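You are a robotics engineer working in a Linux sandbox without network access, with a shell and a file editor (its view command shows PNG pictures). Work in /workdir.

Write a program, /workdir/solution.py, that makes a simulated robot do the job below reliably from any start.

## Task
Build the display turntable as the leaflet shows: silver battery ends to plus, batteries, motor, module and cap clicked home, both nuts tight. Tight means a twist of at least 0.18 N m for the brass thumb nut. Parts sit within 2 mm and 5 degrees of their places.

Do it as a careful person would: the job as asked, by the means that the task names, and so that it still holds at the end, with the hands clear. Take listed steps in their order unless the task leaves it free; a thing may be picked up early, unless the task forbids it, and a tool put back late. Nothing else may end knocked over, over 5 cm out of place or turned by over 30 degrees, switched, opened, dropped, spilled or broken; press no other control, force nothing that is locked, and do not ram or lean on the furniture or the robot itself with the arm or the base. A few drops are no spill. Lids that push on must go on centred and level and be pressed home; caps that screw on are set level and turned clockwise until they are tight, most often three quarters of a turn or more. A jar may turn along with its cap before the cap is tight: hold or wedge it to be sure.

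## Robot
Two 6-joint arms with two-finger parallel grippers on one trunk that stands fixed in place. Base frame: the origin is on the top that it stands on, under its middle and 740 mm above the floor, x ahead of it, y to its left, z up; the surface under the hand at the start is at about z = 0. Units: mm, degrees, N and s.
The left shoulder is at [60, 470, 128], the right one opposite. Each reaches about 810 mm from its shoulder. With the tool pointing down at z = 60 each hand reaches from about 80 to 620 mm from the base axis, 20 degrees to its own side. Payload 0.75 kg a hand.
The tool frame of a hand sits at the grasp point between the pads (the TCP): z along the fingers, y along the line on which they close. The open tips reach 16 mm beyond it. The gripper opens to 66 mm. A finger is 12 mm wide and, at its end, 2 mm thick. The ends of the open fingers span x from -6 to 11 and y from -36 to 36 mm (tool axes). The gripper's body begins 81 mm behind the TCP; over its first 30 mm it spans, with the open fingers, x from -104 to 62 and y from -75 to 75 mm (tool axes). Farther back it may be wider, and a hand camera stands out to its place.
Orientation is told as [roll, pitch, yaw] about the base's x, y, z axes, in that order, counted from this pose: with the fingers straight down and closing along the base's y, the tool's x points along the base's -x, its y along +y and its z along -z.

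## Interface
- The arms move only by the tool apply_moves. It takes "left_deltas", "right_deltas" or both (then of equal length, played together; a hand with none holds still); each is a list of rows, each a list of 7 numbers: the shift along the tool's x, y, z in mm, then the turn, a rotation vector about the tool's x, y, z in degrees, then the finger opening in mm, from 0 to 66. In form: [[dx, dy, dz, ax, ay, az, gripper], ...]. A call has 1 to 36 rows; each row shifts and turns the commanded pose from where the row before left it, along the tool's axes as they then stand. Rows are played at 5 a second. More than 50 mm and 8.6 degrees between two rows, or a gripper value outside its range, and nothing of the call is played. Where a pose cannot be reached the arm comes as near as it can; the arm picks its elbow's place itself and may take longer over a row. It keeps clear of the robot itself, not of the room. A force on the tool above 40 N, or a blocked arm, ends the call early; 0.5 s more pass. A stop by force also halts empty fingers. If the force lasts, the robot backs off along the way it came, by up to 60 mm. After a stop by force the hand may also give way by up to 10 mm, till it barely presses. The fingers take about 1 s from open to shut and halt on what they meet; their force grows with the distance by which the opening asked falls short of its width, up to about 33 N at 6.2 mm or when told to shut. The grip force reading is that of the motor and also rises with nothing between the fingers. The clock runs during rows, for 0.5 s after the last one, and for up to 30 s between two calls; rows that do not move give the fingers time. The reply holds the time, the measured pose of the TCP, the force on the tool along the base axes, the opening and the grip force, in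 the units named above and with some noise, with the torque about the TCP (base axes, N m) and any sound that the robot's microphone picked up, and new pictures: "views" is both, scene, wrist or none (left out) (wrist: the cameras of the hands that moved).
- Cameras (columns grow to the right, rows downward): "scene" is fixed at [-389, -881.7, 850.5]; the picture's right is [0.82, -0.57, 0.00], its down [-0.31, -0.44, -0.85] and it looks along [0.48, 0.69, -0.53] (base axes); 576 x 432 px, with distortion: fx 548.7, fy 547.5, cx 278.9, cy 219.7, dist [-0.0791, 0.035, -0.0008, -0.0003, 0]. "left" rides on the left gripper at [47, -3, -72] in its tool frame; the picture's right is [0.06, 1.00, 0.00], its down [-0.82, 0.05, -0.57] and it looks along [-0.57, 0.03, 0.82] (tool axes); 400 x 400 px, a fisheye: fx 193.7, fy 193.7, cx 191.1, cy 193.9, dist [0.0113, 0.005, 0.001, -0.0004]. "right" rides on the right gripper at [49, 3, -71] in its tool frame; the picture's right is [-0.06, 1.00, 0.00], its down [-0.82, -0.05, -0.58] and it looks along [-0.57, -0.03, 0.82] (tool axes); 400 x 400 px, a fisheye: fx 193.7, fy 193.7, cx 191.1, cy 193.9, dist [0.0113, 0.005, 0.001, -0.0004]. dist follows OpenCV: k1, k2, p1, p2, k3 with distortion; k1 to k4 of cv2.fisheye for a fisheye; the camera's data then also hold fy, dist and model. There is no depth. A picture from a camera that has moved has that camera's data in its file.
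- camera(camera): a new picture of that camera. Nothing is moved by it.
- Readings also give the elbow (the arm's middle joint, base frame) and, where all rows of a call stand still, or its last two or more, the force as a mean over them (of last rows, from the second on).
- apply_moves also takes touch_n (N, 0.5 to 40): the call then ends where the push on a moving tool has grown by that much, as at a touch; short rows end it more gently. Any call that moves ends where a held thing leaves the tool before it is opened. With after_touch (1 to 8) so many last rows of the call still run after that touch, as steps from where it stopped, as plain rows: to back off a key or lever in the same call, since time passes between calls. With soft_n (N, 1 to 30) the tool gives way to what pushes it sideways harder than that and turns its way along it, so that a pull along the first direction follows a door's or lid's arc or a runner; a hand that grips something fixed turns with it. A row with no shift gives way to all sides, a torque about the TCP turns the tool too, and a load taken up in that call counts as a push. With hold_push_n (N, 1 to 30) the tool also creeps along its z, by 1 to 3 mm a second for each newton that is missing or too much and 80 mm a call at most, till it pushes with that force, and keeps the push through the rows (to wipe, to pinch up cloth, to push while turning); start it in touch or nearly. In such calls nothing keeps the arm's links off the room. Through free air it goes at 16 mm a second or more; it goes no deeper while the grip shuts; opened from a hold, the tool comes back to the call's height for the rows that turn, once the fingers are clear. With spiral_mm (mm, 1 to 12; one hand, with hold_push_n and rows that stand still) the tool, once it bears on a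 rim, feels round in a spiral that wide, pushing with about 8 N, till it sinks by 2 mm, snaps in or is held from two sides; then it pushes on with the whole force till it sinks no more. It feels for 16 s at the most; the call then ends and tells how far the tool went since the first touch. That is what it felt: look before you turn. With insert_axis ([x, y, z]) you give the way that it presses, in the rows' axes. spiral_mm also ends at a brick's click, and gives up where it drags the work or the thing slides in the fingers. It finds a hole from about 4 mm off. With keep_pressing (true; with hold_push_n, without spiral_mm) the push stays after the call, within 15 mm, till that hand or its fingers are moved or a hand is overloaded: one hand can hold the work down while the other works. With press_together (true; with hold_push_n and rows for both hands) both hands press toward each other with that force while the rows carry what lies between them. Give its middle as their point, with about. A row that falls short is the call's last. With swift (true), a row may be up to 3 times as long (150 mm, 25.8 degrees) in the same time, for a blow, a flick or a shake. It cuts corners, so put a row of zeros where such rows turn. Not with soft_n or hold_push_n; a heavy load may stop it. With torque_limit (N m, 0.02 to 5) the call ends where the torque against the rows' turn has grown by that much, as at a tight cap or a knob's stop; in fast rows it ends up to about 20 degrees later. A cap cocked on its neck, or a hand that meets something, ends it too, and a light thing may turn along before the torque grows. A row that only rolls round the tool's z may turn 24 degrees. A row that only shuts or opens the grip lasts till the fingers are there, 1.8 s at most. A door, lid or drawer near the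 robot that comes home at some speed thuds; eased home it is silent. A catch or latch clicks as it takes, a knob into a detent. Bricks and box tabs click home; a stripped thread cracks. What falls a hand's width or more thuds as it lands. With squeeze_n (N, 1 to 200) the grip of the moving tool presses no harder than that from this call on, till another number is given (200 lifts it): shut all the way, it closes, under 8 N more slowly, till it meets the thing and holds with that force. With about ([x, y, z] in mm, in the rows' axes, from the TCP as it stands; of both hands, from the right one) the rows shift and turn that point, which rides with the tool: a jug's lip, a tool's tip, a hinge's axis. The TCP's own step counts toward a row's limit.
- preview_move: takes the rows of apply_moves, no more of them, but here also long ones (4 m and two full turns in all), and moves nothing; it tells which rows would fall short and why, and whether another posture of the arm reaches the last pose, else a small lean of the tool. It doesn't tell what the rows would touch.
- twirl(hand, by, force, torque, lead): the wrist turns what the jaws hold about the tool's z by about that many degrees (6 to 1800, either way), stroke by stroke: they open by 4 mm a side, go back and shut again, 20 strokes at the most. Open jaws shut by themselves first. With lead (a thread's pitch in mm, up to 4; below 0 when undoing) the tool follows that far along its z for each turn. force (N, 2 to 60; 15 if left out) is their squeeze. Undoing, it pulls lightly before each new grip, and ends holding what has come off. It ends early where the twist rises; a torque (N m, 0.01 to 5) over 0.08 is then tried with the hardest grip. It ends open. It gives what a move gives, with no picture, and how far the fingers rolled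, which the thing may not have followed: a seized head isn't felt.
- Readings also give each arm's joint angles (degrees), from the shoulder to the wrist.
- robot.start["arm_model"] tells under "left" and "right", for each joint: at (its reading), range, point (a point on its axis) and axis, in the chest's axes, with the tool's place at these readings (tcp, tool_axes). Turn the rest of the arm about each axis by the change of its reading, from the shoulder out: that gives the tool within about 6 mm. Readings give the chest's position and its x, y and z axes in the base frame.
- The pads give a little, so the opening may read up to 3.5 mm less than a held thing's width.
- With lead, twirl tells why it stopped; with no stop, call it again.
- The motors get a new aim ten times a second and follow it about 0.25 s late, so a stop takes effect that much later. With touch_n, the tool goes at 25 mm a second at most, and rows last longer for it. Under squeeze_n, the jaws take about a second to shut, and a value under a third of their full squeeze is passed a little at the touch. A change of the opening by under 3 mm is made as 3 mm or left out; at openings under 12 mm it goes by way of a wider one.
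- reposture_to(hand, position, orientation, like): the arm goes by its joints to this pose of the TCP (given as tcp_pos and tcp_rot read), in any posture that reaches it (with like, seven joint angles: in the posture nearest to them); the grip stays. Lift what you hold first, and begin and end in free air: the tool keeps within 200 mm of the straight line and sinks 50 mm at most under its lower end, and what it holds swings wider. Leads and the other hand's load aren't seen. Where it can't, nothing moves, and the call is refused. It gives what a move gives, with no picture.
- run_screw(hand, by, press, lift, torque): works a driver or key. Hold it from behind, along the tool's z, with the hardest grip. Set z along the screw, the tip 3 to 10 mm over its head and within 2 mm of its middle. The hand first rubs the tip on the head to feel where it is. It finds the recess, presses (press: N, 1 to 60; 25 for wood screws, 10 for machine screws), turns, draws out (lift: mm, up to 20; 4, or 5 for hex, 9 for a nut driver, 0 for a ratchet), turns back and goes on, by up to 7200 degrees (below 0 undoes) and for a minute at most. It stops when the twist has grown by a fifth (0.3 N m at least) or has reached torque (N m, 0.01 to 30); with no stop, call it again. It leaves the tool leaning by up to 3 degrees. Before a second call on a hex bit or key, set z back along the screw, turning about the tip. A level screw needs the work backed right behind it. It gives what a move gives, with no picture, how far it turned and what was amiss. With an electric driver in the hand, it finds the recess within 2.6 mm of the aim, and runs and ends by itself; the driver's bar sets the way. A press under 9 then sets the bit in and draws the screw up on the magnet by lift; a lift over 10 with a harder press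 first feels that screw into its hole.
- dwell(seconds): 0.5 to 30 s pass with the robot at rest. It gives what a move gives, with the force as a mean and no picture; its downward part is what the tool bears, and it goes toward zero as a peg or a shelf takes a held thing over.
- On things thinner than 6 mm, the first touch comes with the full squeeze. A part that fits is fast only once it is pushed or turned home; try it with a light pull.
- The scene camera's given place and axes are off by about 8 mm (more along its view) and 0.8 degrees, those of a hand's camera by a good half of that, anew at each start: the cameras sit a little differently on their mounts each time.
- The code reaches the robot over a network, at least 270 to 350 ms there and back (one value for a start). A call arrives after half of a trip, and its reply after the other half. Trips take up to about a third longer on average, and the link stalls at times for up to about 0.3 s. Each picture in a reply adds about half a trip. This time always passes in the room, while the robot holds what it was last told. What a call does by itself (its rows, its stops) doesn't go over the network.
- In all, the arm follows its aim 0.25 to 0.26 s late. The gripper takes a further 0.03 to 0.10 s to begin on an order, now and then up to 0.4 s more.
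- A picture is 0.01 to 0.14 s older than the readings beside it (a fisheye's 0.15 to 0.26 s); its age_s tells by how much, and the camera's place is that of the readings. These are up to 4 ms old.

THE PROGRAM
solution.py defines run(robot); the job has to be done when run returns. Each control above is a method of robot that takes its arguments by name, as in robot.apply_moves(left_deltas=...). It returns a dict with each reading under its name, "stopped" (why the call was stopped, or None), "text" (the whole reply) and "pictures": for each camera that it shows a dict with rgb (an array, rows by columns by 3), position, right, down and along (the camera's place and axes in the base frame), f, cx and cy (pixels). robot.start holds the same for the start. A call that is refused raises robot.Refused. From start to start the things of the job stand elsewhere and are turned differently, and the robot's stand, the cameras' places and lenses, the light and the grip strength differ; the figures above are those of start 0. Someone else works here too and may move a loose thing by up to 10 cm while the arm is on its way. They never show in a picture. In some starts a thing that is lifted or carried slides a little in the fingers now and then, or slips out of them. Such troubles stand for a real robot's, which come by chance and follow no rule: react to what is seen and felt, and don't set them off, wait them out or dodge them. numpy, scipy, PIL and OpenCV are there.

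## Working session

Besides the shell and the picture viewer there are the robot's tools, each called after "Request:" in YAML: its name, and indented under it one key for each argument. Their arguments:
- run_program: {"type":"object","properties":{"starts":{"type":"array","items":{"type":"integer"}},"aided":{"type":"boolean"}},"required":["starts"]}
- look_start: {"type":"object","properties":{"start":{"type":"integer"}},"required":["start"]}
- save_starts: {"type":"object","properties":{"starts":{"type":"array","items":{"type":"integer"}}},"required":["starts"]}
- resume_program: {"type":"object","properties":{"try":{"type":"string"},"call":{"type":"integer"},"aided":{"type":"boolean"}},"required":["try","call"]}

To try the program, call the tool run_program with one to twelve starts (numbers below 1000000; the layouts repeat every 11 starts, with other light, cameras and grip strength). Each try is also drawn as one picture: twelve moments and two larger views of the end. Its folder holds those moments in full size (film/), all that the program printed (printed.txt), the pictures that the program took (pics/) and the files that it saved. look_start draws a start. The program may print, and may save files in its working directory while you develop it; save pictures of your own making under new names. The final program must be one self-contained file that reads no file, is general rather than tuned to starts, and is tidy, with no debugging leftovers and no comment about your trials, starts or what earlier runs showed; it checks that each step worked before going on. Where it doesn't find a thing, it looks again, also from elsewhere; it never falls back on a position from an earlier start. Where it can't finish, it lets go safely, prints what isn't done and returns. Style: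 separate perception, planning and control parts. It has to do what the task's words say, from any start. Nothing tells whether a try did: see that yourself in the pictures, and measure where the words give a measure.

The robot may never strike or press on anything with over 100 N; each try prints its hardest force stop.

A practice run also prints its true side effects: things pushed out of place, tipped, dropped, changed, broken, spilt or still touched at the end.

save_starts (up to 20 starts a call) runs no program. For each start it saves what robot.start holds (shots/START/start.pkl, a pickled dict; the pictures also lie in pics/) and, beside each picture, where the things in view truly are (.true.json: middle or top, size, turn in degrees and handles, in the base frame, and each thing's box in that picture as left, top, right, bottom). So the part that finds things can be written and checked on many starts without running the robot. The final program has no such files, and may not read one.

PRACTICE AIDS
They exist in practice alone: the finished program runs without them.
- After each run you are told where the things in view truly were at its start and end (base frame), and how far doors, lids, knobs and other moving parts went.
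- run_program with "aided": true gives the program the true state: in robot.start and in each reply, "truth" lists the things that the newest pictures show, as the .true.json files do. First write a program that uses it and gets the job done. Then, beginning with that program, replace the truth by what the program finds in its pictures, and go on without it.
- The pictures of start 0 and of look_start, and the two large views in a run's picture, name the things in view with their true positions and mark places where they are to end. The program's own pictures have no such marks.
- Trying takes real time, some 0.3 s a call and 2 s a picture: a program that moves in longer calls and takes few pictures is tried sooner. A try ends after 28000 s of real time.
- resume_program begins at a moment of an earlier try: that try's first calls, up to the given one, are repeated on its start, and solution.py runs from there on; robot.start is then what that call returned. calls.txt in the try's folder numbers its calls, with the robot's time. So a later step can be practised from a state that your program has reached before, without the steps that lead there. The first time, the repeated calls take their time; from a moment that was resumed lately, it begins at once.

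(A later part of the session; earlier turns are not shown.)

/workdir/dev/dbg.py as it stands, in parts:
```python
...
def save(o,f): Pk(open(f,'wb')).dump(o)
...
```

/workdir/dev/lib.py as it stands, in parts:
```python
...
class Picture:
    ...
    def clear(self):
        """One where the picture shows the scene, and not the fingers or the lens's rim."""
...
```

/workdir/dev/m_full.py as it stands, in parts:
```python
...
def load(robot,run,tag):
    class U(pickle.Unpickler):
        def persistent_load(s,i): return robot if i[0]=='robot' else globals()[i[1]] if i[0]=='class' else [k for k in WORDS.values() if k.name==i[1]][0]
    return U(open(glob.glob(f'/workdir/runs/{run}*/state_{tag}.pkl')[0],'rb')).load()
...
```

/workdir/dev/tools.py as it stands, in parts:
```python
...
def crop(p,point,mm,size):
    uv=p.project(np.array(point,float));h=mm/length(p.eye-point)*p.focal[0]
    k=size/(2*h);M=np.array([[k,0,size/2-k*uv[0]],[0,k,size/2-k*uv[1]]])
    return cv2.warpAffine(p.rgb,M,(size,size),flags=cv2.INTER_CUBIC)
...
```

View /tmp/inner.png

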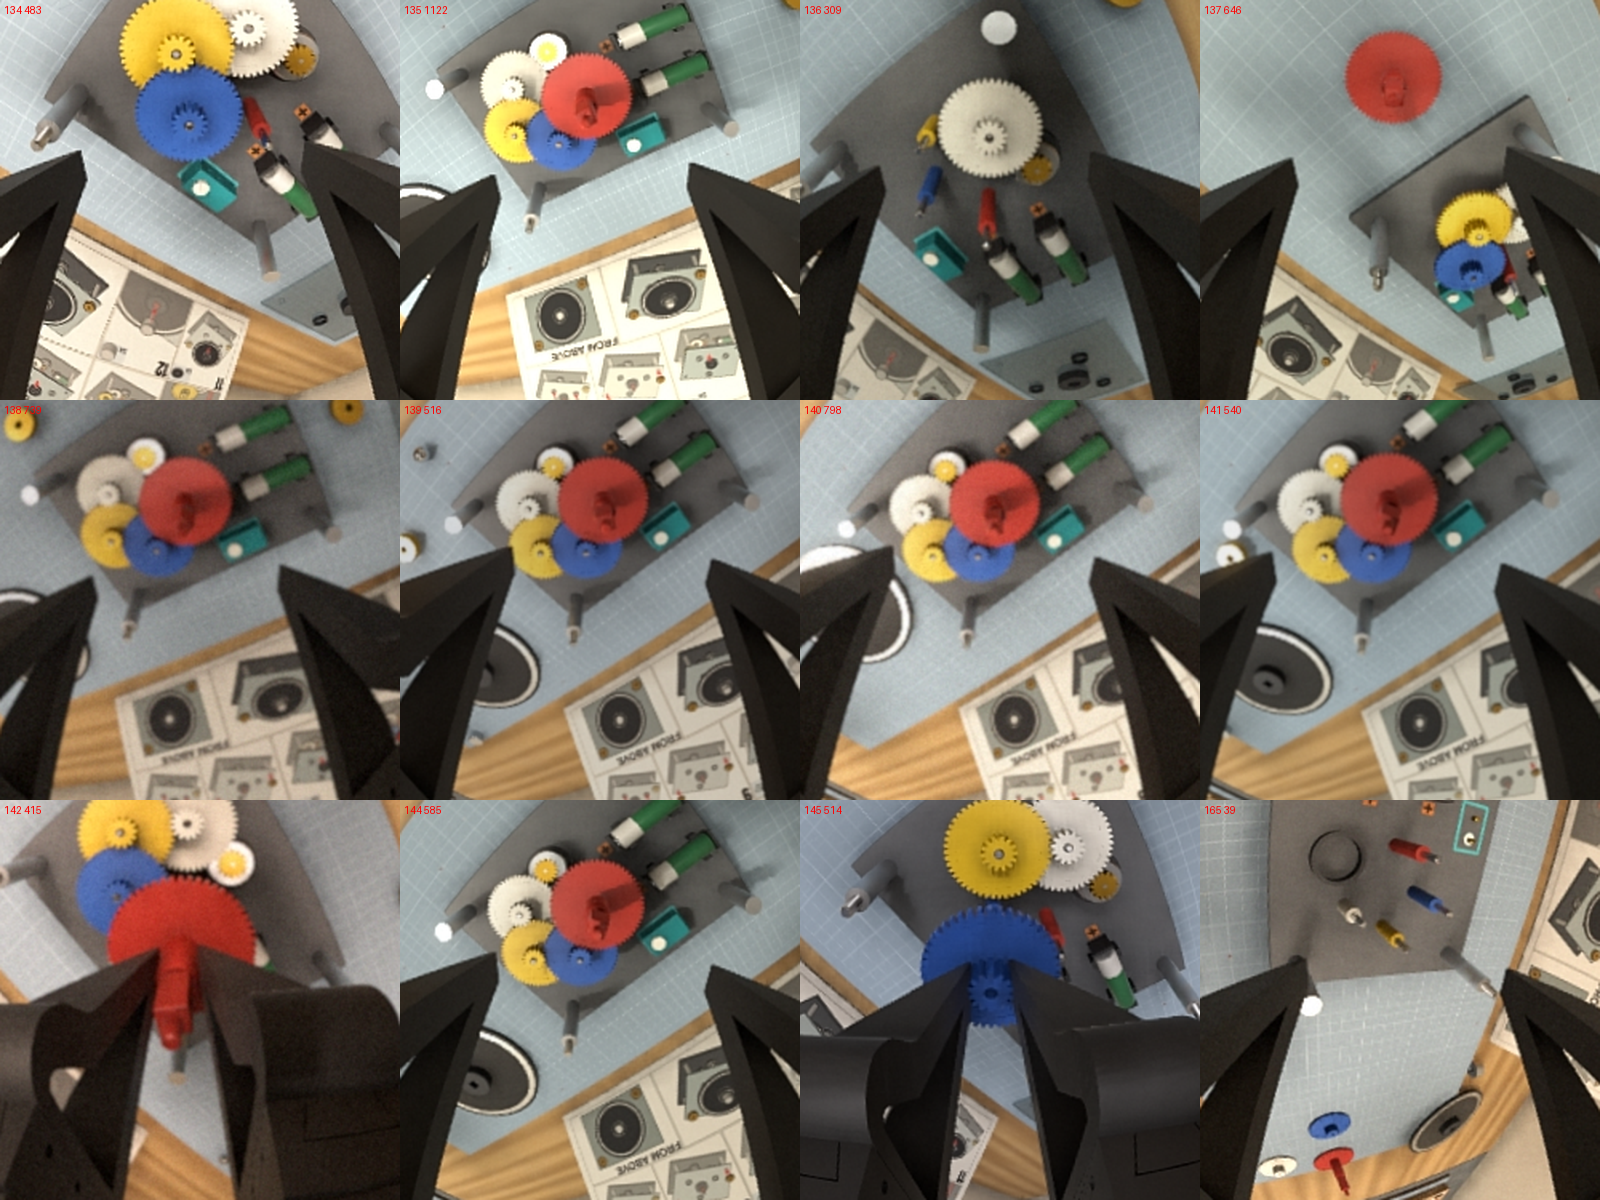

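```bash
cd /workdir; python3 - <<'E'
from PIL import Image, ImageDraw
import glob, json, numpy as np, cv2, os
ref=json.load(open(glob.glob('runs/049_start141/pics/540_*.json')[0])); print(glob.glob('runs/049_start141/pics/540_*.json'),ref['position'],ref['along'],ref['right'])
W=530
M=Image.new('RGB',(W*3,W*2))
for i,s0 in enumerate([134,136,137,142,145,165]):
    d=f'runs/049_start{s0}'
    best=[]
    for f in glob.glob(d+'/pics/*.png'):
        if 'scene' in f: continue
        n=int(os.path.basename(f).split('_')[0])
        j=json.load(open(f[:-4]+'.json'))
        dd=np.linalg.norm(np.array(j['position'])-ref['position'])+100*np.linalg.norm(np.array(j['right'])-ref['right'])
        if dd>90: continue
        im=cv2.cvtColor(cv2.imread(f),cv2.COLOR_BGR2HSV)[60:240,90:290]
        h,s,v=[im[...,k].astype(int) for k in range(3)]
        red=(((h<7)|(h>172))&(s>110)&(v>80)).sum(); blue=((h>100)&(h<122)&(s>110)&(v>70)).sum()
        best.append((min(red,3*blue),n,f))
    best.sort(reverse=True)
    print(s0,[(b[0],b[1]) for b in best[:5]])
    b=best[0]
    im=Image.open(b[2]).convert('RGB').crop((70,40,320,290)).resize((W,W),Image.LANCZOS)
    ImageDraw.Draw(im).text((4,4),d[-3:]+' '+str(b[1]),fill=(255,0,0))
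    M.paste(im,((i%3)*W,(i//3)*W))
M.save('/tmp/inner2.png')
E
```

```text
['runs/049_start141/pics/540_left.json'] [331.1, 148.2, 253.2] [0.3691, -0.3867, -0.8451] [0.6251, 0.7763, -0.0821]
134 [(np.int64(6), 24), (np.int64(0), 629), (np.int64(0), 42)]
136 [(np.int64(0), 832), (np.int64(0), 817), (np.int64(0), 530), (np.int64(0), 496), (np.int64(0), 35)]
137 [(np.int64(21), 25), (np.int64(12), 44)]
142 [(np.int64(3), 44), (np.int64(0), 25)]
145 [(np.int64(28), 24), (np.int64(0), 42)]
165 [(np.int64(1731), 574), (np.int64(12), 29), (np.int64(0), 1156), (np.int64(0), 1136), (np.int64(0), 903)]
```

View /tmp/inner2.png

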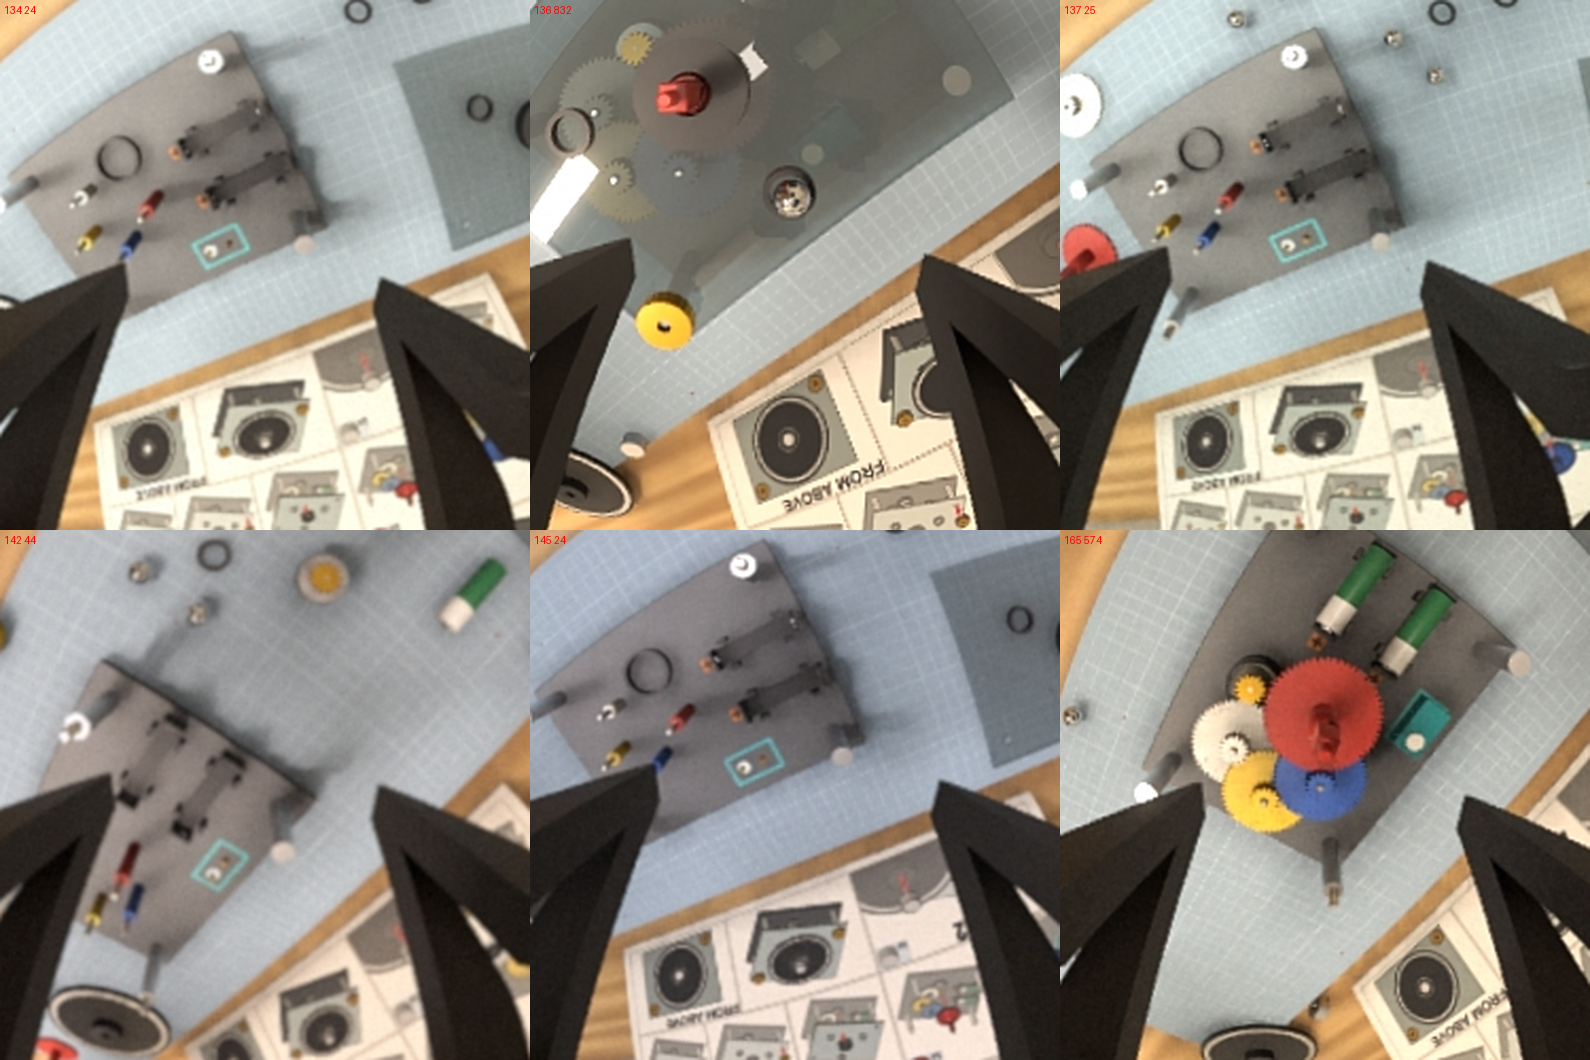

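```bash
cd /workdir; python3 - <<'E'
from PIL import Image, ImageDraw
import glob, json, numpy as np, cv2, os
W=400
M=Image.new('RGB',(W*5,W*2))
for i,s0 in enumerate([134,136,137,142,145]):
    d=f'runs/049_start{s0}'
    best=[]
    for f in glob.glob(d+'/pics/*.png'):
        if 'scene' in f: continue
        n=int(os.path.basename(f).split('_')[0])
        j=json.load(open(f[:-4]+'.json'))
        im=cv2.cvtColor(cv2.imread(f),cv2.COLOR_BGR2HSV)[20:260,60:330]
        h,s,v=[im[...,k].astype(int) for k in range(3)]
        R=(((h<7)|(h>172))&(s>130)&(v>80)); B=((h>103)&(h<122)&(s>130)&(v>70)); G=((h>50)&(h<78)&(s>90)&(v>50)); T=((h>82)&(h<96)&(s>140)&(v>60))
        if R.sum()<500 or B.sum()<100 or j['position'][2]<185: continue
        dist=np.linalg.norm(np.argwhere(R).mean(0)-np.argwhere(B).mean(0))
        if dist>60 or R.sum()>4000: continue
        best.append((G.sum()+T.sum(),n,f))
    best.sort(reverse=True)
    print(s0,[(int(b[0]),b[1]) for b in best[:8]])
    for r,b in enumerate(best[:2]):
        im=Image.open(b[2]).convert('RGB').crop((60,20,330,290)).resize((W,W),Image.LANCZOS)
        ImageDraw.Draw(im).text((4,4),d[-3:]+' '+str(b[1]),fill=(255,0,0))
        M.paste(im,(i*W,r*W))
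M.save('/tmp/inner3.png')
E
```

```text
134 [(816, 530), (631, 529), (0, 65), (0, 3), (0, 0)]
136 [(674, 471), (577, 470)]
137 [(712, 705), (585, 703), (0, 33)]
142 [(492, 437)]
145 [(734, 584), (529, 583), (0, 65), (0, 3)]
```

View /tmp/inner3.png

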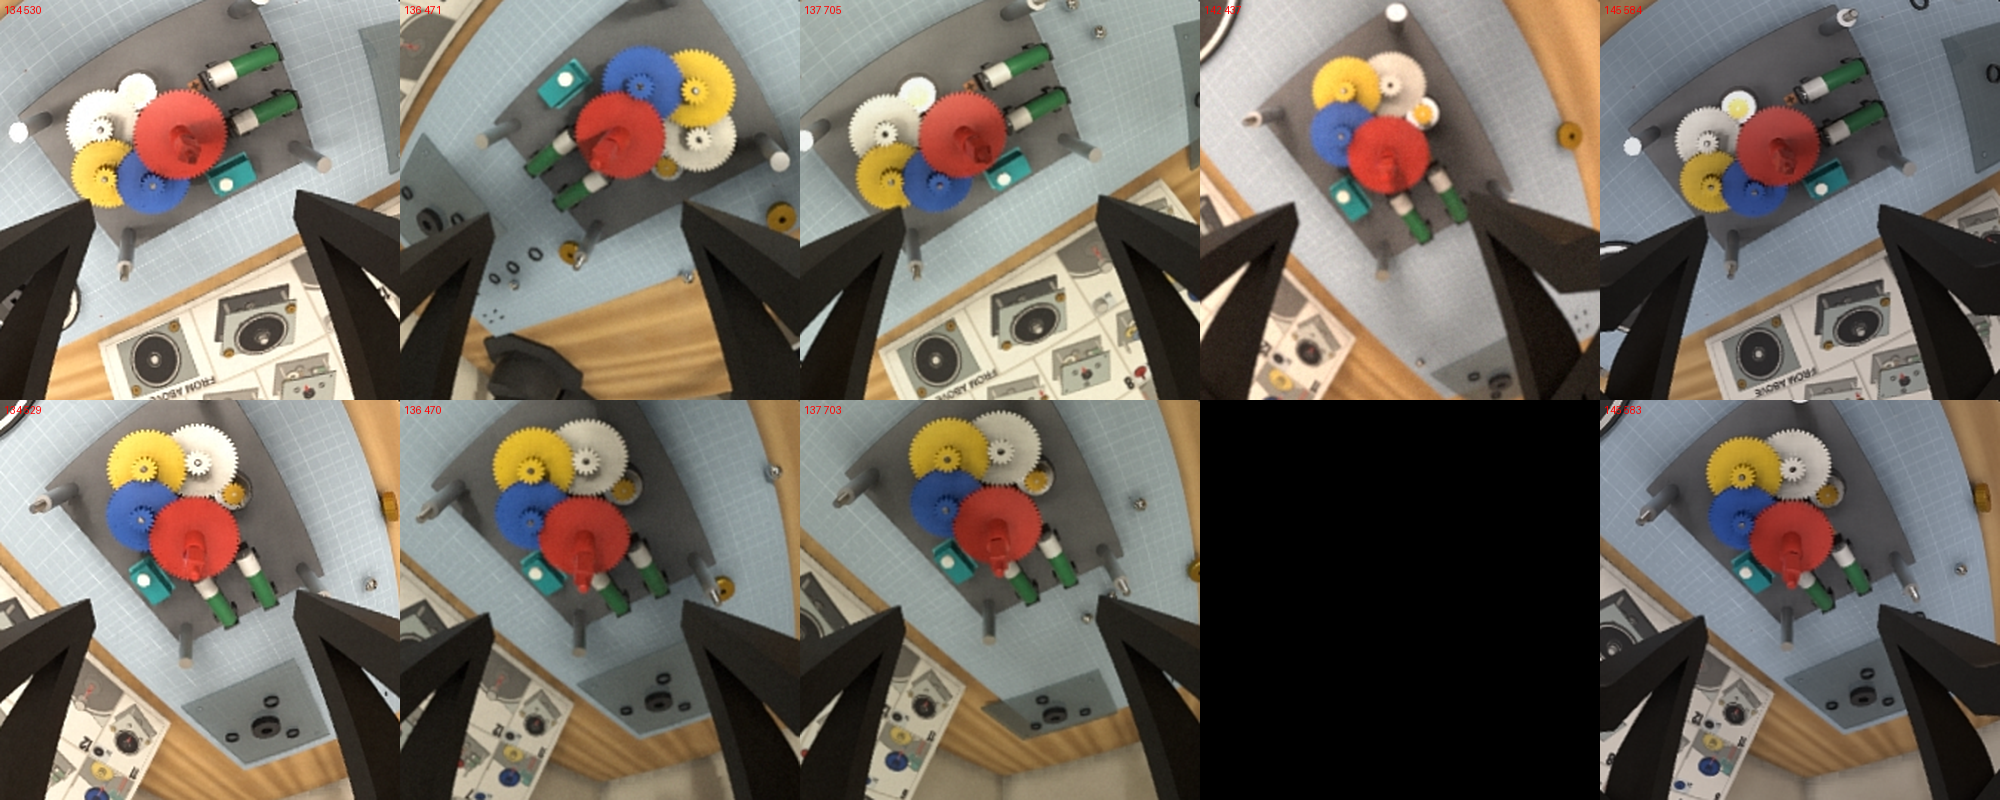

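Request:
run_program:
  starts: [146,147,148,149,150,151,152,153,155,156,157,176]

```text
start 146: the program ran to its end; ended at 2206 s after 1461 calls; force stops 0; side effects: none; picture: runs/050_start146/film.png
truly, at the start (base frame, mm): white gear middle [213.0, -395.0, 17.0], turned -90.0 degrees; yellow gear middle [207.0, -180.0, 17.0], turned 25.0 degrees; blue gear middle [235.0, -311.0, 17.0], turned -5.0 degrees; red drive gear middle [477.0, -430.0, 36.0], turned 32.0 degrees; clear top plate middle [433.0, 306.0, 18.0], turned -171.0 degrees; steel ball middle [433.0, 192.0, 17.0], turned 55.0 degrees; steel ball middle [203.0, 112.0, 17.0], turned -179.0 degrees; steel ball middle [401.0, 193.0, 17.0], turned -162.0 degrees; black platter middle [368.0, -265.0, 19.0], turned -90.0 degrees; green battery middle [229.0, 351.0, 17.0], turned -179.0 degrees; green battery middle [191.0, 273.0, 19.0], turned 27.0 degrees; brass thumb nut middle [308.0, 148.0, 17.0], turned 23.0 degrees; brass thumb nut middle [273.0, 104.0, 17.0], turned -87.0 degrees; round motor middle [222.0, 172.0, 22.0], turned 51.0 degrees; speed module middle [174.0, 72.0, 19.0], turned -123.0 degrees; silver centre cap middle [332.0, -388.0, 17.0], turned 36.0 degrees
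truly, at the end (base frame, mm): white gear middle [284.0, -80.0, 47.0], turned -59.0 degrees; yellow gear middle [312.0, -95.0, 52.0], turned 25.0 degrees; red drive gear middle [313.0, -40.0, 84.0], turned 86.0 degrees; clear top plate middle [312.0, -39.0, 76.0], turned -90.0 degrees; steel ball middle [285.0, -84.0, 80.0], turned 11.0 degrees; steel ball middle [364.0, -39.0, 80.0], turned -151.0 degrees; steel ball middle [286.0, 6.0, 80.0], turned -102.0 degrees; black platter middle [312.0, -39.0, 95.0], turned -94.0 degrees; brass thumb nut middle [255.0, 38.0, 79.0], turned -33.0 degrees; brass thumb nut middle [370.0, -118.0, 79.0], turned -9.0 degrees; silver centre cap middle [312.0, -40.0, 111.0], turned 81.0 degrees; yellow paint bottle middle [331.0, -744.0, 41.0], turned -90.0 degrees; small colour cup middle [389.0, -744.0, 24.0], turned -90.0 degrees; needle oil bottle middle [275.0, -744.0, 31.0], turned -90.0 degrees; green paint bottle middle [331.0, -802.0, 41.0], turned -90.0 degrees; turntable chassis middle [313.0, -40.0, 47.0], turned -90.0 degrees
A nut is tight; the wrist read 0.51 N m.
A nut is tight; the wrist read 0.45 N m.
The turntable is built.

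start 147: the program ran to its end; ended at 1892 s after 963 calls; force stops 0; side effects: none; picture: runs/050_start147/film.png
truly, at the start (base frame, mm): white gear middle [349.0, -186.0, 17.0], turned -80.0 degrees; yellow gear middle [168.0, -155.0, 17.0], turned -155.0 degrees; blue gear middle [226.0, -228.0, 17.0], turned -72.0 degrees; red drive gear middle [317.0, -301.0, 39.0], turned 100.0 degrees; clear top plate middle [373.0, 335.0, 18.0], turned -90.0 degrees; steel ball middle [267.0, 452.0, 17.0], turned -16.0 degrees; steel ball middle [163.0, 95.0, 17.0], turned 37.0 degrees; steel ball middle [239.0, 294.0, 17.0], turned -116.0 degrees; black platter middle [451.0, -330.0, 19.0], turned 169.0 degrees; green battery middle [164.0, 203.0, 17.0], turned 9.0 degrees; green battery middle [134.0, 153.0, 7.0], turned -92.0 degrees; brass thumb nut middle [242.0, 185.0, 17.0], turned -114.0 degrees; brass thumb nut middle [187.0, -8.0, 17.0], turned -134.0 degrees; round motor middle [188.0, 346.0, 22.0], turned 131.0 degrees; speed module middle [212.0, 467.0, 16.0], turned 78.0 degrees; silver centre cap middle [451.0, -197.0, 17.0], turned -35.0 degrees
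truly, at the end (base frame, mm): red drive gear middle [313.0, 60.0, 84.0], turned 132.0 degrees; clear top plate middle [313.0, 59.0, 76.0], turned -91.0 degrees; steel ball middle [288.0, 104.0, 80.0], turned -74.0 degrees; steel ball middle [287.0, 15.0, 80.0], turned 51.0 degrees; steel ball middle [366.0, 58.0, 80.0], turned -130.0 degrees; black platter middle [313.0, 60.0, 95.0], turned -138.0 degrees; brass thumb nut middle [255.0, 138.0, 79.0], turned -144.0 degrees; brass thumb nut middle [370.0, -19.0, 79.0], turned -159.0 degrees; silver centre cap middle [313.0, 60.0, 111.0], turned -4.0 degrees; yellow paint bottle middle [331.0, -644.0, 41.0], turned -90.0 degrees; small colour cup middle [389.0, -644.0, 24.0], turned -90.0 degrees; needle oil bottle middle [275.0, -644.0, 31.0], turned -90.0 degrees; green paint bottle middle [331.0, -702.0, 41.0], turned -90.0 degrees; cleaner bottle middle [331.0, -760.0, 44.0], turned -90.0 degrees; airbrush middle [268.0, -770.0, 17.0], turned -90.0 degrees; airbrush project board middle [411.0, -760.0, 5.0], turned -90.0 degrees
A nut is tight; the wrist read 0.48 N m.
A nut is tight; the wrist read 0.46 N m.
The turntable is built.

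start 148: the program ran to its end; ended at 2366 s after 1349 calls; force stops 3, the hardest at 40 N; side effects: none; picture: runs/050_start148/film.png
truly, at the start (base frame, mm): white gear middle [243.0, -73.0, 17.0], turned -168.0 degrees; yellow gear middle [208.0, -146.0, 15.0], turned -131.0 degrees; blue gear middle [337.0, -271.0, 17.0], turned -20.0 degrees; red drive gear middle [351.0, -141.0, 39.0], turned -39.0 degrees; clear top plate middle [460.0, 339.0, 18.0], turned 178.0 degrees; steel ball middle [260.0, 63.0, 17.0], turned -13.0 degrees; steel ball middle [314.0, 145.0, 17.0], turned 155.0 degrees; steel ball middle [346.0, 161.0, 17.0], turned 14.0 degrees; black platter middle [505.0, -367.0, 19.0], turned 18.0 degrees; green battery middle [280.0, 284.0, 17.0], turned -148.0 degrees; green battery middle [214.0, 396.0, 17.0], turned -137.0 degrees; brass thumb nut middle [237.0, 263.0, 17.0], turned -41.0 degrees; brass thumb nut middle [214.0, 159.0, 17.0], turned 102.0 degrees; round motor middle [250.0, 100.0, 22.0], turned -91.0 degrees; speed module middle [278.0, 423.0, 9.0], turned -3.0 degrees; silver centre cap middle [265.0, -400.0, 11.0], turned -20.0 degrees
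truly, at the end (base frame, mm): white gear middle [334.0, -30.0, 47.0], turned -169.0 degrees; yellow gear middle [361.0, -45.0, 52.0], turned 116.0 degrees; red drive gear middle [363.0, 10.0, 84.0], turned -27.0 degrees; clear top plate middle [363.0, 9.0, 76.0], turned -90.0 degrees; steel ball middle [337.0, -36.0, 80.0], turned -11.0 degrees; steel ball middle [337.0, 54.0, 80.0], turned 168.0 degrees; steel ball middle [415.0, 9.0, 80.0], turned 12.0 degrees; black platter middle [362.0, 10.0, 95.0], turned 63.0 degrees; brass thumb nut middle [420.0, -69.0, 79.0], turned -140.0 degrees; brass thumb nut middle [305.0, 88.0, 79.0], turned 66.0 degrees; silver centre cap middle [363.0, 10.0, 111.0], turned 126.0 degrees; yellow paint bottle middle [381.0, -694.0, 41.0], turned -90.0 degrees; needle oil bottle middle [325.0, -694.0, 31.0], turned -90.0 degrees; small colour cup middle [439.0, -694.0, 24.0], turned -90.0 degrees; green paint bottle middle [381.0, -752.0, 41.0], turned -90.0 degrees; cleaner bottle middle [381.0, -810.0, 44.0], turned -90.0 degrees
Trying again: the module is not home in its seat.
A nut is tight; the wrist read 0.37 N m.
A nut is tight; the wrist read 0.43 N m.
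The turntable is built.

start 149: the program ran to its end; ended at 2008 s after 1470 calls; force stops 0; side effects: none; picture: runs/050_start149/film.png
truly, at the start (base frame, mm): white gear middle [205.0, -433.0, 17.0], turned 127.0 degrees; yellow gear middle [234.0, -191.0, 17.0], turned 45.0 degrees; blue gear middle [213.0, -310.0, 17.0], turned -90.0 degrees; red drive gear middle [342.0, -391.0, 39.0], turned -25.0 degrees; clear top plate middle [373.0, 235.0, 18.0], turned -90.0 degrees; steel ball middle [278.0, 359.0, 17.0], turned -75.0 degrees; steel ball middle [168.0, 334.0, 17.0], turned 150.0 degrees; steel ball middle [152.0, -33.0, 7.0], turned 77.0 degrees; black platter middle [368.0, -265.0, 19.0], turned -90.0 degrees; green battery middle [209.0, 267.0, 17.0], turned 175.0 degrees; green battery middle [225.0, 334.0, 17.0], turned 92.0 degrees; brass thumb nut middle [305.0, 97.0, 17.0], turned -41.0 degrees; brass thumb nut middle [200.0, -119.0, 17.0], turned 120.0 degrees; round motor middle [185.0, 88.0, 22.0], turned 16.0 degrees; speed module middle [179.0, 174.0, 19.0], turned 167.0 degrees; silver centre cap middle [457.0, -413.0, 17.0], turned 50.0 degrees
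truly, at the end (base frame, mm): white gear middle [285.0, -80.0, 47.0], turned 165.0 degrees; yellow gear middle [312.0, -94.0, 52.0], turned 41.0 degrees; red drive gear middle [313.0, -40.0, 84.0], turned 21.0 degrees; clear top plate middle [314.0, -40.0, 76.0], turned -90.0 degrees; steel ball middle [287.0, 5.0, 80.0], turned -88.0 degrees; steel ball middle [288.0, -86.0, 80.0], turned 15.0 degrees; steel ball middle [366.0, -41.0, 80.0], turned 142.0 degrees; black platter middle [313.0, -40.0, 95.0], turned -69.0 degrees; brass thumb nut middle [255.0, 38.0, 79.0], turned -69.0 degrees; brass thumb nut middle [371.0, -118.0, 79.0], turned 128.0 degrees; round motor middle [277.0, -50.0, 32.0], turned 62.0 degrees; silver centre cap middle [313.0, -40.0, 111.0], turned 95.0 degrees; yellow paint bottle middle [331.0, -744.0, 41.0], turned -90.0 degrees; needle oil bottle middle [275.0, -744.0, 31.0], turned -90.0 degrees; small colour cup middle [389.0, -744.0, 24.0], turned -90.0 degrees; green paint bottle middle [331.0, -802.0, 41.0], turned -90.0 degrees
Trying again: the white gear has moved.
Trying again: the white gear is not where it was seen.
A nut is tight; the wrist read 0.46 N m.
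A nut is tight; the wrist read 0.38 N m.
The turntable is built.

start 150: the program ran to its end; ended at 2078 s after 1012 calls; force stops 0; side effects: none; picture: runs/050_start150/film.png
truly, at the start (base frame, mm): white gear middle [270.0, -298.0, 15.0], turned -121.0 degrees; yellow gear middle [224.0, -137.0, 17.0], turned -127.0 degrees; blue gear middle [257.0, -219.0, 17.0], turned -113.0 degrees; red drive gear middle [401.0, -243.0, 39.0], turned 79.0 degrees; clear top plate middle [493.0, 419.0, 18.0], turned -173.0 degrees; steel ball middle [252.0, 285.0, 17.0], turned 171.0 degrees; steel ball middle [220.0, 277.0, 17.0], turned 20.0 degrees; steel ball middle [240.0, 30.0, 17.0], turned 88.0 degrees; black platter middle [418.0, -115.0, 19.0], turned -90.0 degrees; green battery middle [304.0, 552.0, 7.0], turned -148.0 degrees; green battery middle [309.0, 425.0, 17.0], turned -6.0 degrees; brass thumb nut middle [220.0, 323.0, 17.0], turned -65.0 degrees; brass thumb nut middle [278.0, -47.0, 17.0], turned -43.0 degrees; round motor middle [219.0, 453.0, 22.0], turned 105.0 degrees; speed module middle [361.0, 249.0, 19.0], turned -105.0 degrees; silver centre cap middle [496.0, -242.0, 17.0], turned -69.0 degrees
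truly, at the end (base frame, mm): yellow gear middle [361.0, 56.0, 52.0], turned -128.0 degrees; clear top plate middle [362.0, 110.0, 76.0], turned -89.0 degrees; black platter middle [363.0, 110.0, 95.0], turned -23.0 degrees; brass thumb nut middle [304.0, 188.0, 79.0], turned -91.0 degrees; brass thumb nut middle [420.0, 32.0, 79.0], turned -36.0 degrees; silver centre cap middle [363.0, 110.0, 111.0], turned 5.0 degrees; yellow paint bottle middle [381.0, -594.0, 41.0], turned -90.0 degrees; needle oil bottle middle [325.0, -594.0, 31.0], turned -90.0 degrees; small colour cup middle [439.0, -594.0, 24.0], turned -90.0 degrees; green paint bottle middle [381.0, -652.0, 41.0], turned -90.0 degrees; cleaner bottle middle [381.0, -710.0, 44.0], turned -90.0 degrees; airbrush middle [317.0, -720.0, 17.0], turned -90.0 degrees; airbrush project board middle [461.0, -710.0, 5.0], turned -90.0 degrees; red paint bottle middle [381.0, -768.0, 41.0], turned -90.0 degrees; turntable chassis middle [362.0, 110.0, 47.0], turned -90.0 degrees; turntable project board middle [363.0, 110.0, 7.0], turned -90.0 degrees
A nut is tight; the wrist read 0.40 N m.
A nut is tight; the wrist read 0.40 N m.
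The turntable is built.

start 151: the program ran to its end; ended at 2183 s after 1224 calls; force stops 0; side effects: none; picture: runs/050_start151/film.png
truly, at the start (base frame, mm): white gear middle [286.0, -273.0, 17.0], turned 76.0 degrees; yellow gear middle [202.0, -33.0, 14.0], turned 154.0 degrees; blue gear middle [508.0, -254.0, 17.0], turned -112.0 degrees; red drive gear middle [382.0, -266.0, 39.0], turned 158.0 degrees; clear top plate middle [496.0, 440.0, 18.0], turned 3.0 degrees; steel ball middle [235.0, 426.0, 17.0], turned 172.0 degrees; steel ball middle [113.0, 144.0, 7.0], turned -82.0 degrees; steel ball middle [206.0, 240.0, 7.0], turned 117.0 degrees; black platter middle [347.0, -72.0, 19.0], turned 88.0 degrees; green battery middle [325.0, 249.0, 17.0], turned 3.0 degrees; green battery middle [251.0, 567.0, 7.0], turned 168.0 degrees; brass thumb nut middle [217.0, 186.0, 17.0], turned 124.0 degrees; brass thumb nut middle [285.0, 370.0, 17.0], turned -91.0 degrees; round motor middle [258.0, 259.0, 22.0], turned 104.0 degrees; speed module middle [228.0, 315.0, 19.0], turned -50.0 degrees; silver centre cap middle [271.0, -208.0, 17.0], turned -104.0 degrees
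truly, at the end (base frame, mm): clear top plate middle [363.0, 110.0, 76.0], turned -90.0 degrees; black platter middle [362.0, 111.0, 95.0], turned 142.0 degrees; brass thumb nut middle [304.0, 189.0, 79.0], turned 111.0 degrees; brass thumb nut middle [420.0, 33.0, 79.0], turned -143.0 degrees; silver centre cap middle [362.0, 111.0, 111.0], turned -59.0 degrees; yellow paint bottle middle [381.0, -594.0, 41.0], turned -90.0 degrees; needle oil bottle middle [325.0, -594.0, 31.0], turned -90.0 degrees; green paint bottle middle [381.0, -652.0, 41.0], turned -90.0 degrees; cleaner bottle middle [381.0, -710.0, 44.0], turned -90.0 degrees; airbrush middle [318.0, -720.0, 17.0], turned -90.0 degrees; airbrush project board middle [461.0, -710.0, 5.0], turned -90.0 degrees; red paint bottle middle [381.0, -768.0, 41.0], turned -90.0 degrees; turntable chassis middle [362.0, 111.0, 47.0], turned -90.0 degrees; turntable project board middle [363.0, 110.0, 7.0], turned -90.0 degrees; airbrush caddy middle [552.0, -710.0, 21.0], turned -90.0 degrees; blue paint bottle middle [381.0, -826.0, 41.0], turned -90.0 degrees
A nut is tight; the wrist read 0.46 N m.
A nut is tight; the wrist read 0.40 N m.
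Trying again: the left arm stopped: stopped in row 3 (left hand): the held thing left the tool; the commanded pose is now the measured one.
The turntable is built.

start 152: the program ran to its end; ended at 2142 s after 1084 calls; force stops 0; side effects: none; picture: runs/050_start152/film.png
truly, at the start (base frame, mm): white gear middle [284.0, -236.0, 17.0], turned 71.0 degrees; yellow gear middle [240.0, 6.0, 17.0], turned 96.0 degrees; blue gear middle [226.0, -135.0, 17.0], turned 89.0 degrees; red drive gear middle [356.0, -302.0, 37.0], turned 174.0 degrees; clear top plate middle [423.0, 385.0, 18.0], turned -90.0 degrees; steel ball middle [335.0, 241.0, 17.0], turned 148.0 degrees; steel ball middle [204.0, 87.0, 7.0], turned -14.0 degrees; steel ball middle [301.0, 235.0, 17.0], turned 162.0 degrees; black platter middle [418.0, -115.0, 19.0], turned -90.0 degrees; green battery middle [325.0, 470.0, 17.0], turned -81.0 degrees; green battery middle [223.0, 292.0, 17.0], turned 152.0 degrees; brass thumb nut middle [311.0, -20.0, 17.0], turned 33.0 degrees; brass thumb nut middle [206.0, 202.0, 12.0], turned 66.0 degrees; round motor middle [233.0, 354.0, 22.0], turned 126.0 degrees; speed module middle [207.0, 438.0, 16.0], turned -44.0 degrees; silver centre cap middle [434.0, -278.0, 17.0], turned -104.0 degrees
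truly, at the end (base frame, mm): clear top plate middle [363.0, 110.0, 76.0], turned -91.0 degrees; black platter middle [363.0, 110.0, 95.0], turned 27.0 degrees; brass thumb nut middle [305.0, 188.0, 79.0], turned 54.0 degrees; brass thumb nut middle [421.0, 32.0, 79.0], turned 145.0 degrees; silver centre cap middle [363.0, 110.0, 111.0], turned -24.0 degrees; yellow paint bottle middle [381.0, -594.0, 41.0], turned -90.0 degrees; needle oil bottle middle [325.0, -594.0, 31.0], turned -90.0 degrees; small colour cup middle [439.0, -594.0, 24.0], turned -90.0 degrees; green paint bottle middle [381.0, -652.0, 41.0], turned -90.0 degrees; cleaner bottle middle [381.0, -710.0, 44.0], turned -90.0 degrees; airbrush middle [317.0, -720.0, 17.0], turned -90.0 degrees; airbrush project board middle [461.0, -710.0, 5.0], turned -90.0 degrees; red paint bottle middle [381.0, -768.0, 41.0], turned -90.0 degrees; turntable chassis middle [363.0, 110.0, 47.0], turned -90.0 degrees; turntable project board middle [363.0, 110.0, 7.0], turned -90.0 degrees; airbrush caddy middle [552.0, -710.0, 21.0], turned -90.0 degrees
A nut is tight; the wrist read 0.42 N m.
A nut is tight; the wrist read 0.40 N m.
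The turntable is built.

start 153: the program ran to its end; ended at 1876 s after 902 calls; force stops 0; side effects: none; picture: runs/050_start153/film.png
truly, at the start (base frame, mm): white gear middle [266.0, -382.0, 17.0], turned -93.0 degrees; yellow gear middle [181.0, -132.0, 17.0], turned -110.0 degrees; blue gear middle [171.0, -275.0, 17.0], turned -70.0 degrees; red drive gear middle [358.0, -399.0, 39.0], turned -70.0 degrees; clear top plate middle [360.0, 353.0, 18.0], turned 95.0 degrees; steel ball middle [438.0, 225.0, 17.0], turned -40.0 degrees; steel ball middle [270.0, 102.0, 17.0], turned 60.0 degrees; steel ball middle [232.0, 105.0, 17.0], turned 135.0 degrees; black platter middle [388.0, -279.0, 19.0], turned -179.0 degrees; green battery middle [211.0, 161.0, 17.0], turned 38.0 degrees; green battery middle [375.0, 206.0, 17.0], turned -89.0 degrees; brass thumb nut middle [165.0, 32.0, 17.0], turned -82.0 degrees; brass thumb nut middle [245.0, -262.0, 17.0], turned -60.0 degrees; round motor middle [309.0, 154.0, 22.0], turned 24.0 degrees; speed module middle [154.0, 197.0, 15.0], turned 169.0 degrees; silver centre cap middle [434.0, -413.0, 17.0], turned 171.0 degrees
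truly, at the end (base frame, mm): white gear middle [284.0, -80.0, 47.0], turned -62.0 degrees; yellow gear middle [312.0, -95.0, 52.0], turned -156.0 degrees; red drive gear middle [313.0, -40.0, 84.0], turned -25.0 degrees; clear top plate middle [313.0, -40.0, 76.0], turned -90.0 degrees; steel ball middle [287.0, 5.0, 80.0], turned -70.0 degrees; steel ball middle [365.0, -40.0, 80.0], turned 58.0 degrees; steel ball middle [288.0, -85.0, 80.0], turned 167.0 degrees; black platter middle [313.0, -40.0, 95.0], turned -115.0 degrees; brass thumb nut middle [255.0, 38.0, 79.0], turned -93.0 degrees; brass thumb nut middle [371.0, -118.0, 79.0], turned -83.0 degrees; silver centre cap middle [313.0, -40.0, 111.0], turned -144.0 degrees; yellow paint bottle middle [331.0, -744.0, 41.0], turned -90.0 degrees; small colour cup middle [389.0, -744.0, 24.0], turned -90.0 degrees; needle oil bottle middle [275.0, -744.0, 31.0], turned -90.0 degrees; green paint bottle middle [331.0, -802.0, 41.0], turned -90.0 degrees; turntable chassis middle [313.0, -40.0, 47.0], turned -90.0 degrees
Trying again: the battery is not where it was seen.
A nut is tight; the wrist read 0.45 N m.
A nut is tight; the wrist read 0.42 N m.
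Trying again: the ball is not where it was seen.
The turntable is built.

start 155: the program ran to its end; ended at 2060 s after 986 calls; force stops 0; side effects: none; picture: runs/050_start155/film.png
truly, at the start (base frame, mm): white gear middle [518.0, -288.0, 16.0], turned 86.0 degrees; yellow gear middle [225.0, -63.0, 17.0], turned 19.0 degrees; blue gear middle [228.0, -137.0, 17.0], turned -9.0 degrees; red drive gear middle [382.0, -257.0, 39.0], turned -45.0 degrees; clear top plate middle [423.0, 385.0, 18.0], turned -90.0 degrees; steel ball middle [202.0, 93.0, 7.0], turned 99.0 degrees; steel ball middle [246.0, 240.0, 17.0], turned -90.0 degrees; steel ball middle [238.0, 303.0, 17.0], turned 110.0 degrees; black platter middle [418.0, -115.0, 19.0], turned -90.0 degrees; green battery middle [308.0, 249.0, 17.0], turned 150.0 degrees; green battery middle [203.0, 197.0, 7.0], turned -87.0 degrees; brass thumb nut middle [257.0, 140.0, 17.0], turned -126.0 degrees; brass thumb nut middle [288.0, -100.0, 17.0], turned 127.0 degrees; round motor middle [247.0, 410.0, 22.0], turned -13.0 degrees; speed module middle [241.0, 18.0, 19.0], turned 39.0 degrees; silver centre cap middle [319.0, -154.0, 17.0], turned 151.0 degrees
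truly, at the end (base frame, mm): clear top plate middle [363.0, 111.0, 76.0], turned -90.0 degrees; black platter middle [363.0, 111.0, 95.0], turned 28.0 degrees; brass thumb nut middle [305.0, 189.0, 79.0], turned 165.0 degrees; brass thumb nut middle [421.0, 33.0, 79.0], turned 135.0 degrees; silver centre cap middle [363.0, 110.0, 112.0], turned -149.0 degrees; yellow paint bottle middle [381.0, -594.0, 41.0], turned -90.0 degrees; needle oil bottle middle [325.0, -594.0, 31.0], turned -90.0 degrees; small colour cup middle [439.0, -594.0, 24.0], turned -90.0 degrees; green paint bottle middle [381.0, -652.0, 41.0], turned -90.0 degrees; cleaner bottle middle [381.0, -710.0, 44.0], turned -90.0 degrees; airbrush middle [318.0, -720.0, 17.0], turned -90.0 degrees; airbrush project board middle [461.0, -710.0, 5.0], turned -90.0 degrees; red paint bottle middle [381.0, -768.0, 41.0], turned -90.0 degrees; turntable chassis middle [363.0, 111.0, 47.0], turned -90.0 degrees; turntable project board middle [363.0, 110.0, 7.0], turned -90.0 degrees; airbrush caddy middle [552.0, -710.0, 21.0], turned -90.0 degrees
Trying again: the yellow gear has moved.
Trying again: the yellow gear is not where it was seen.
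A nut is tight; the wrist read 0.42 N m.
A nut is tight; the wrist read 0.42 N m.
The turntable is built.

start 156: the program ran to its end; ended at 1911 s after 993 calls; force stops 0; side effects: none; picture: runs/050_start156/film.png
truly, at the start (base frame, mm): white gear middle [272.0, -208.0, 17.0], turned -14.0 degrees; yellow gear middle [217.0, -131.0, 17.0], turned 87.0 degrees; blue gear middle [443.0, -332.0, 17.0], turned 150.0 degrees; red drive gear middle [358.0, -348.0, 39.0], turned -90.0 degrees; clear top plate middle [423.0, 285.0, 18.0], turned -90.0 degrees; steel ball middle [302.0, 315.0, 17.0], turned -150.0 degrees; steel ball middle [247.0, 137.0, 17.0], turned 128.0 degrees; steel ball middle [66.0, 220.0, 7.0], turned -81.0 degrees; black platter middle [418.0, -215.0, 19.0], turned -90.0 degrees; green battery middle [248.0, 458.0, 7.0], turned -1.0 degrees; green battery middle [255.0, 355.0, 17.0], turned -90.0 degrees; brass thumb nut middle [206.0, 75.0, 11.0], turned -21.0 degrees; brass thumb nut middle [205.0, -209.0, 11.0], turned 115.0 degrees; round motor middle [286.0, 229.0, 22.0], turned -134.0 degrees; speed module middle [383.0, 417.0, 16.0], turned 77.0 degrees; silver centre cap middle [501.0, -401.0, 11.0], turned 76.0 degrees
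truly, at the end (base frame, mm): white gear middle [334.0, -30.0, 47.0], turned -1.0 degrees; yellow gear middle [362.0, -45.0, 52.0], turned 85.0 degrees; clear top plate middle [363.0, 9.0, 76.0], turned -90.0 degrees; black platter middle [363.0, 10.0, 95.0], turned -45.0 degrees; brass thumb nut middle [421.0, -68.0, 79.0], turned 37.0 degrees; brass thumb nut middle [304.0, 87.0, 79.0], turned -35.0 degrees; silver centre cap middle [362.0, 10.0, 111.0], turned -149.0 degrees; yellow paint bottle middle [381.0, -694.0, 41.0], turned -90.0 degrees; needle oil bottle middle [325.0, -694.0, 31.0], turned -90.0 degrees; small colour cup middle [439.0, -694.0, 24.0], turned -90.0 degrees; green paint bottle middle [381.0, -752.0, 41.0], turned -90.0 degrees; cleaner bottle middle [381.0, -810.0, 44.0], turned -90.0 degrees; airbrush middle [317.0, -820.0, 17.0], turned -90.0 degrees; airbrush project board middle [461.0, -810.0, 5.0], turned -90.0 degrees
A nut is tight; the wrist read 0.40 N m.
A nut is tight; the wrist read 0.40 N m.
The turntable is built.

start 157: the program ran to its end; ended at 2074 s after 1454 calls; force stops 0; side effects: none; picture: runs/050_start157/film.png
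truly, at the start (base frame, mm): white gear middle [213.0, -395.0, 17.0], turned -90.0 degrees; yellow gear middle [207.0, -180.0, 17.0], turned 25.0 degrees; blue gear middle [235.0, -311.0, 17.0], turned -5.0 degrees; red drive gear middle [477.0, -430.0, 36.0], turned 32.0 degrees; clear top plate middle [433.0, 306.0, 18.0], turned -171.0 degrees; steel ball middle [433.0, 192.0, 17.0], turned 55.0 degrees; steel ball middle [203.0, 112.0, 17.0], turned -179.0 degrees; steel ball middle [401.0, 193.0, 17.0], turned -162.0 degrees; black platter middle [368.0, -265.0, 19.0], turned -90.0 degrees; green battery middle [229.0, 351.0, 17.0], turned -179.0 degrees; green battery middle [191.0, 273.0, 19.0], turned 27.0 degrees; brass thumb nut middle [308.0, 148.0, 17.0], turned 23.0 degrees; brass thumb nut middle [273.0, 104.0, 17.0], turned -87.0 degrees; round motor middle [222.0, 172.0, 22.0], turned 51.0 degrees; speed module middle [174.0, 72.0, 19.0], turned -123.0 degrees; silver centre cap middle [332.0, -388.0, 17.0], turned 36.0 degrees
truly, at the end (base frame, mm): white gear middle [285.0, -80.0, 47.0], turned -59.0 degrees; yellow gear middle [312.0, -94.0, 52.0], turned 25.0 degrees; red drive gear middle [313.0, -39.0, 84.0], turned 90.0 degrees; clear top plate middle [313.0, -39.0, 76.0], turned -90.0 degrees; steel ball middle [287.0, -84.0, 80.0], turned 32.0 degrees; steel ball middle [365.0, -40.0, 80.0], turned -165.0 degrees; steel ball middle [287.0, 6.0, 80.0], turned -178.0 degrees; black platter middle [314.0, -39.0, 95.0], turned -92.0 degrees; brass thumb nut middle [255.0, 38.0, 79.0], turned -32.0 degrees; brass thumb nut middle [371.0, -118.0, 79.0], turned -7.0 degrees; silver centre cap middle [314.0, -39.0, 111.0], turned 80.0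 degrees; yellow paint bottle middle [331.0, -744.0, 41.0], turned -90.0 degrees; small colour cup middle [389.0, -744.0, 24.0], turned -90.0 degrees; needle oil bottle middle [275.0, -744.0, 31.0], turned -90.0 degrees; green paint bottle middle [331.0, -802.0, 41.0], turned -90.0 degrees; turntable chassis middle [313.0, -40.0, 47.0], turned -90.0 degrees
A nut is tight; the wrist read 0.45 N m.
A nut is tight; the wrist read 0.44 N m.
The turntable is built.

start 176: the program ran to its end; ended at 2353 s after 1261 calls; force stops 0; side effects: none; picture: runs/050_start176/film.png
truly, at the start (base frame, mm): white gear middle [213.0, -245.0, 17.0], turned -90.0 degrees; yellow gear middle [210.0, -42.0, 17.0], turned 170.0 degrees; blue gear middle [283.0, -176.0, 17.0], turned 153.0 degrees; red drive gear middle [288.0, -263.0, 39.0], turned -123.0 degrees; clear top plate middle [373.0, 385.0, 18.0], turned -90.0 degrees; steel ball middle [249.0, 297.0, 17.0], turned 125.0 degrees; steel ball middle [262.0, 229.0, 17.0], turned -174.0 degrees; steel ball middle [180.0, 25.0, 17.0], turned -162.0 degrees; black platter middle [468.0, -258.0, 18.0], turned -87.0 degrees; green battery middle [209.0, 522.0, 7.0], turned -12.0 degrees; green battery middle [189.0, 285.0, 17.0], turned -2.0 degrees; brass thumb nut middle [241.0, 411.0, 17.0], turned -171.0 degrees; brass thumb nut middle [183.0, 188.0, 17.0], turned -92.0 degrees; round motor middle [224.0, 340.0, 22.0], turned 77.0 degrees; speed module middle [158.0, 120.0, 17.0], turned -134.0 degrees; turntable chassis middle [313.0, 110.0, 47.0], turned -90.0 degrees
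truly, at the end (base frame, mm): clear top plate middle [313.0, 111.0, 76.0], turned -90.0 degrees; black platter middle [313.0, 110.0, 95.0], turned -74.0 degrees; brass thumb nut middle [255.0, 189.0, 79.0], turned 115.0 degrees; brass thumb nut middle [371.0, 32.0, 79.0], turned -113.0 degrees; silver centre cap middle [313.0, 110.0, 111.0], turned 79.0 degrees; yellow paint bottle middle [331.0, -594.0, 41.0], turned -90.0 degrees; needle oil bottle middle [275.0, -594.0, 31.0], turned -90.0 degrees; small colour cup middle [389.0, -594.0, 24.0], turned -90.0 degrees; green paint bottle middle [331.0, -652.0, 41.0], turned -90.0 degrees; cleaner bottle middle [331.0, -710.0, 44.0], turned -90.0 degrees; airbrush middle [267.0, -720.0, 17.0], turned -90.0 degrees; airbrush project board middle [411.0, -710.0, 5.0], turned -90.0 degrees; red paint bottle middle [331.0, -768.0, 41.0], turned -90.0 degrees; airbrush caddy middle [502.0, -710.0, 21.0], turned -90.0 degrees; turntable chassis middle [313.0, 110.0, 47.0], turned -90.0 degrees; turntable project board middle [313.0, 110.0, 7.0], turned -90.0 degrees
A nut is tight; the wrist read 0.45 N m.
A nut is tight; the wrist read 0.39 N m.
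Trying again: the ball is not where it was seen.
The turntable is built.
```

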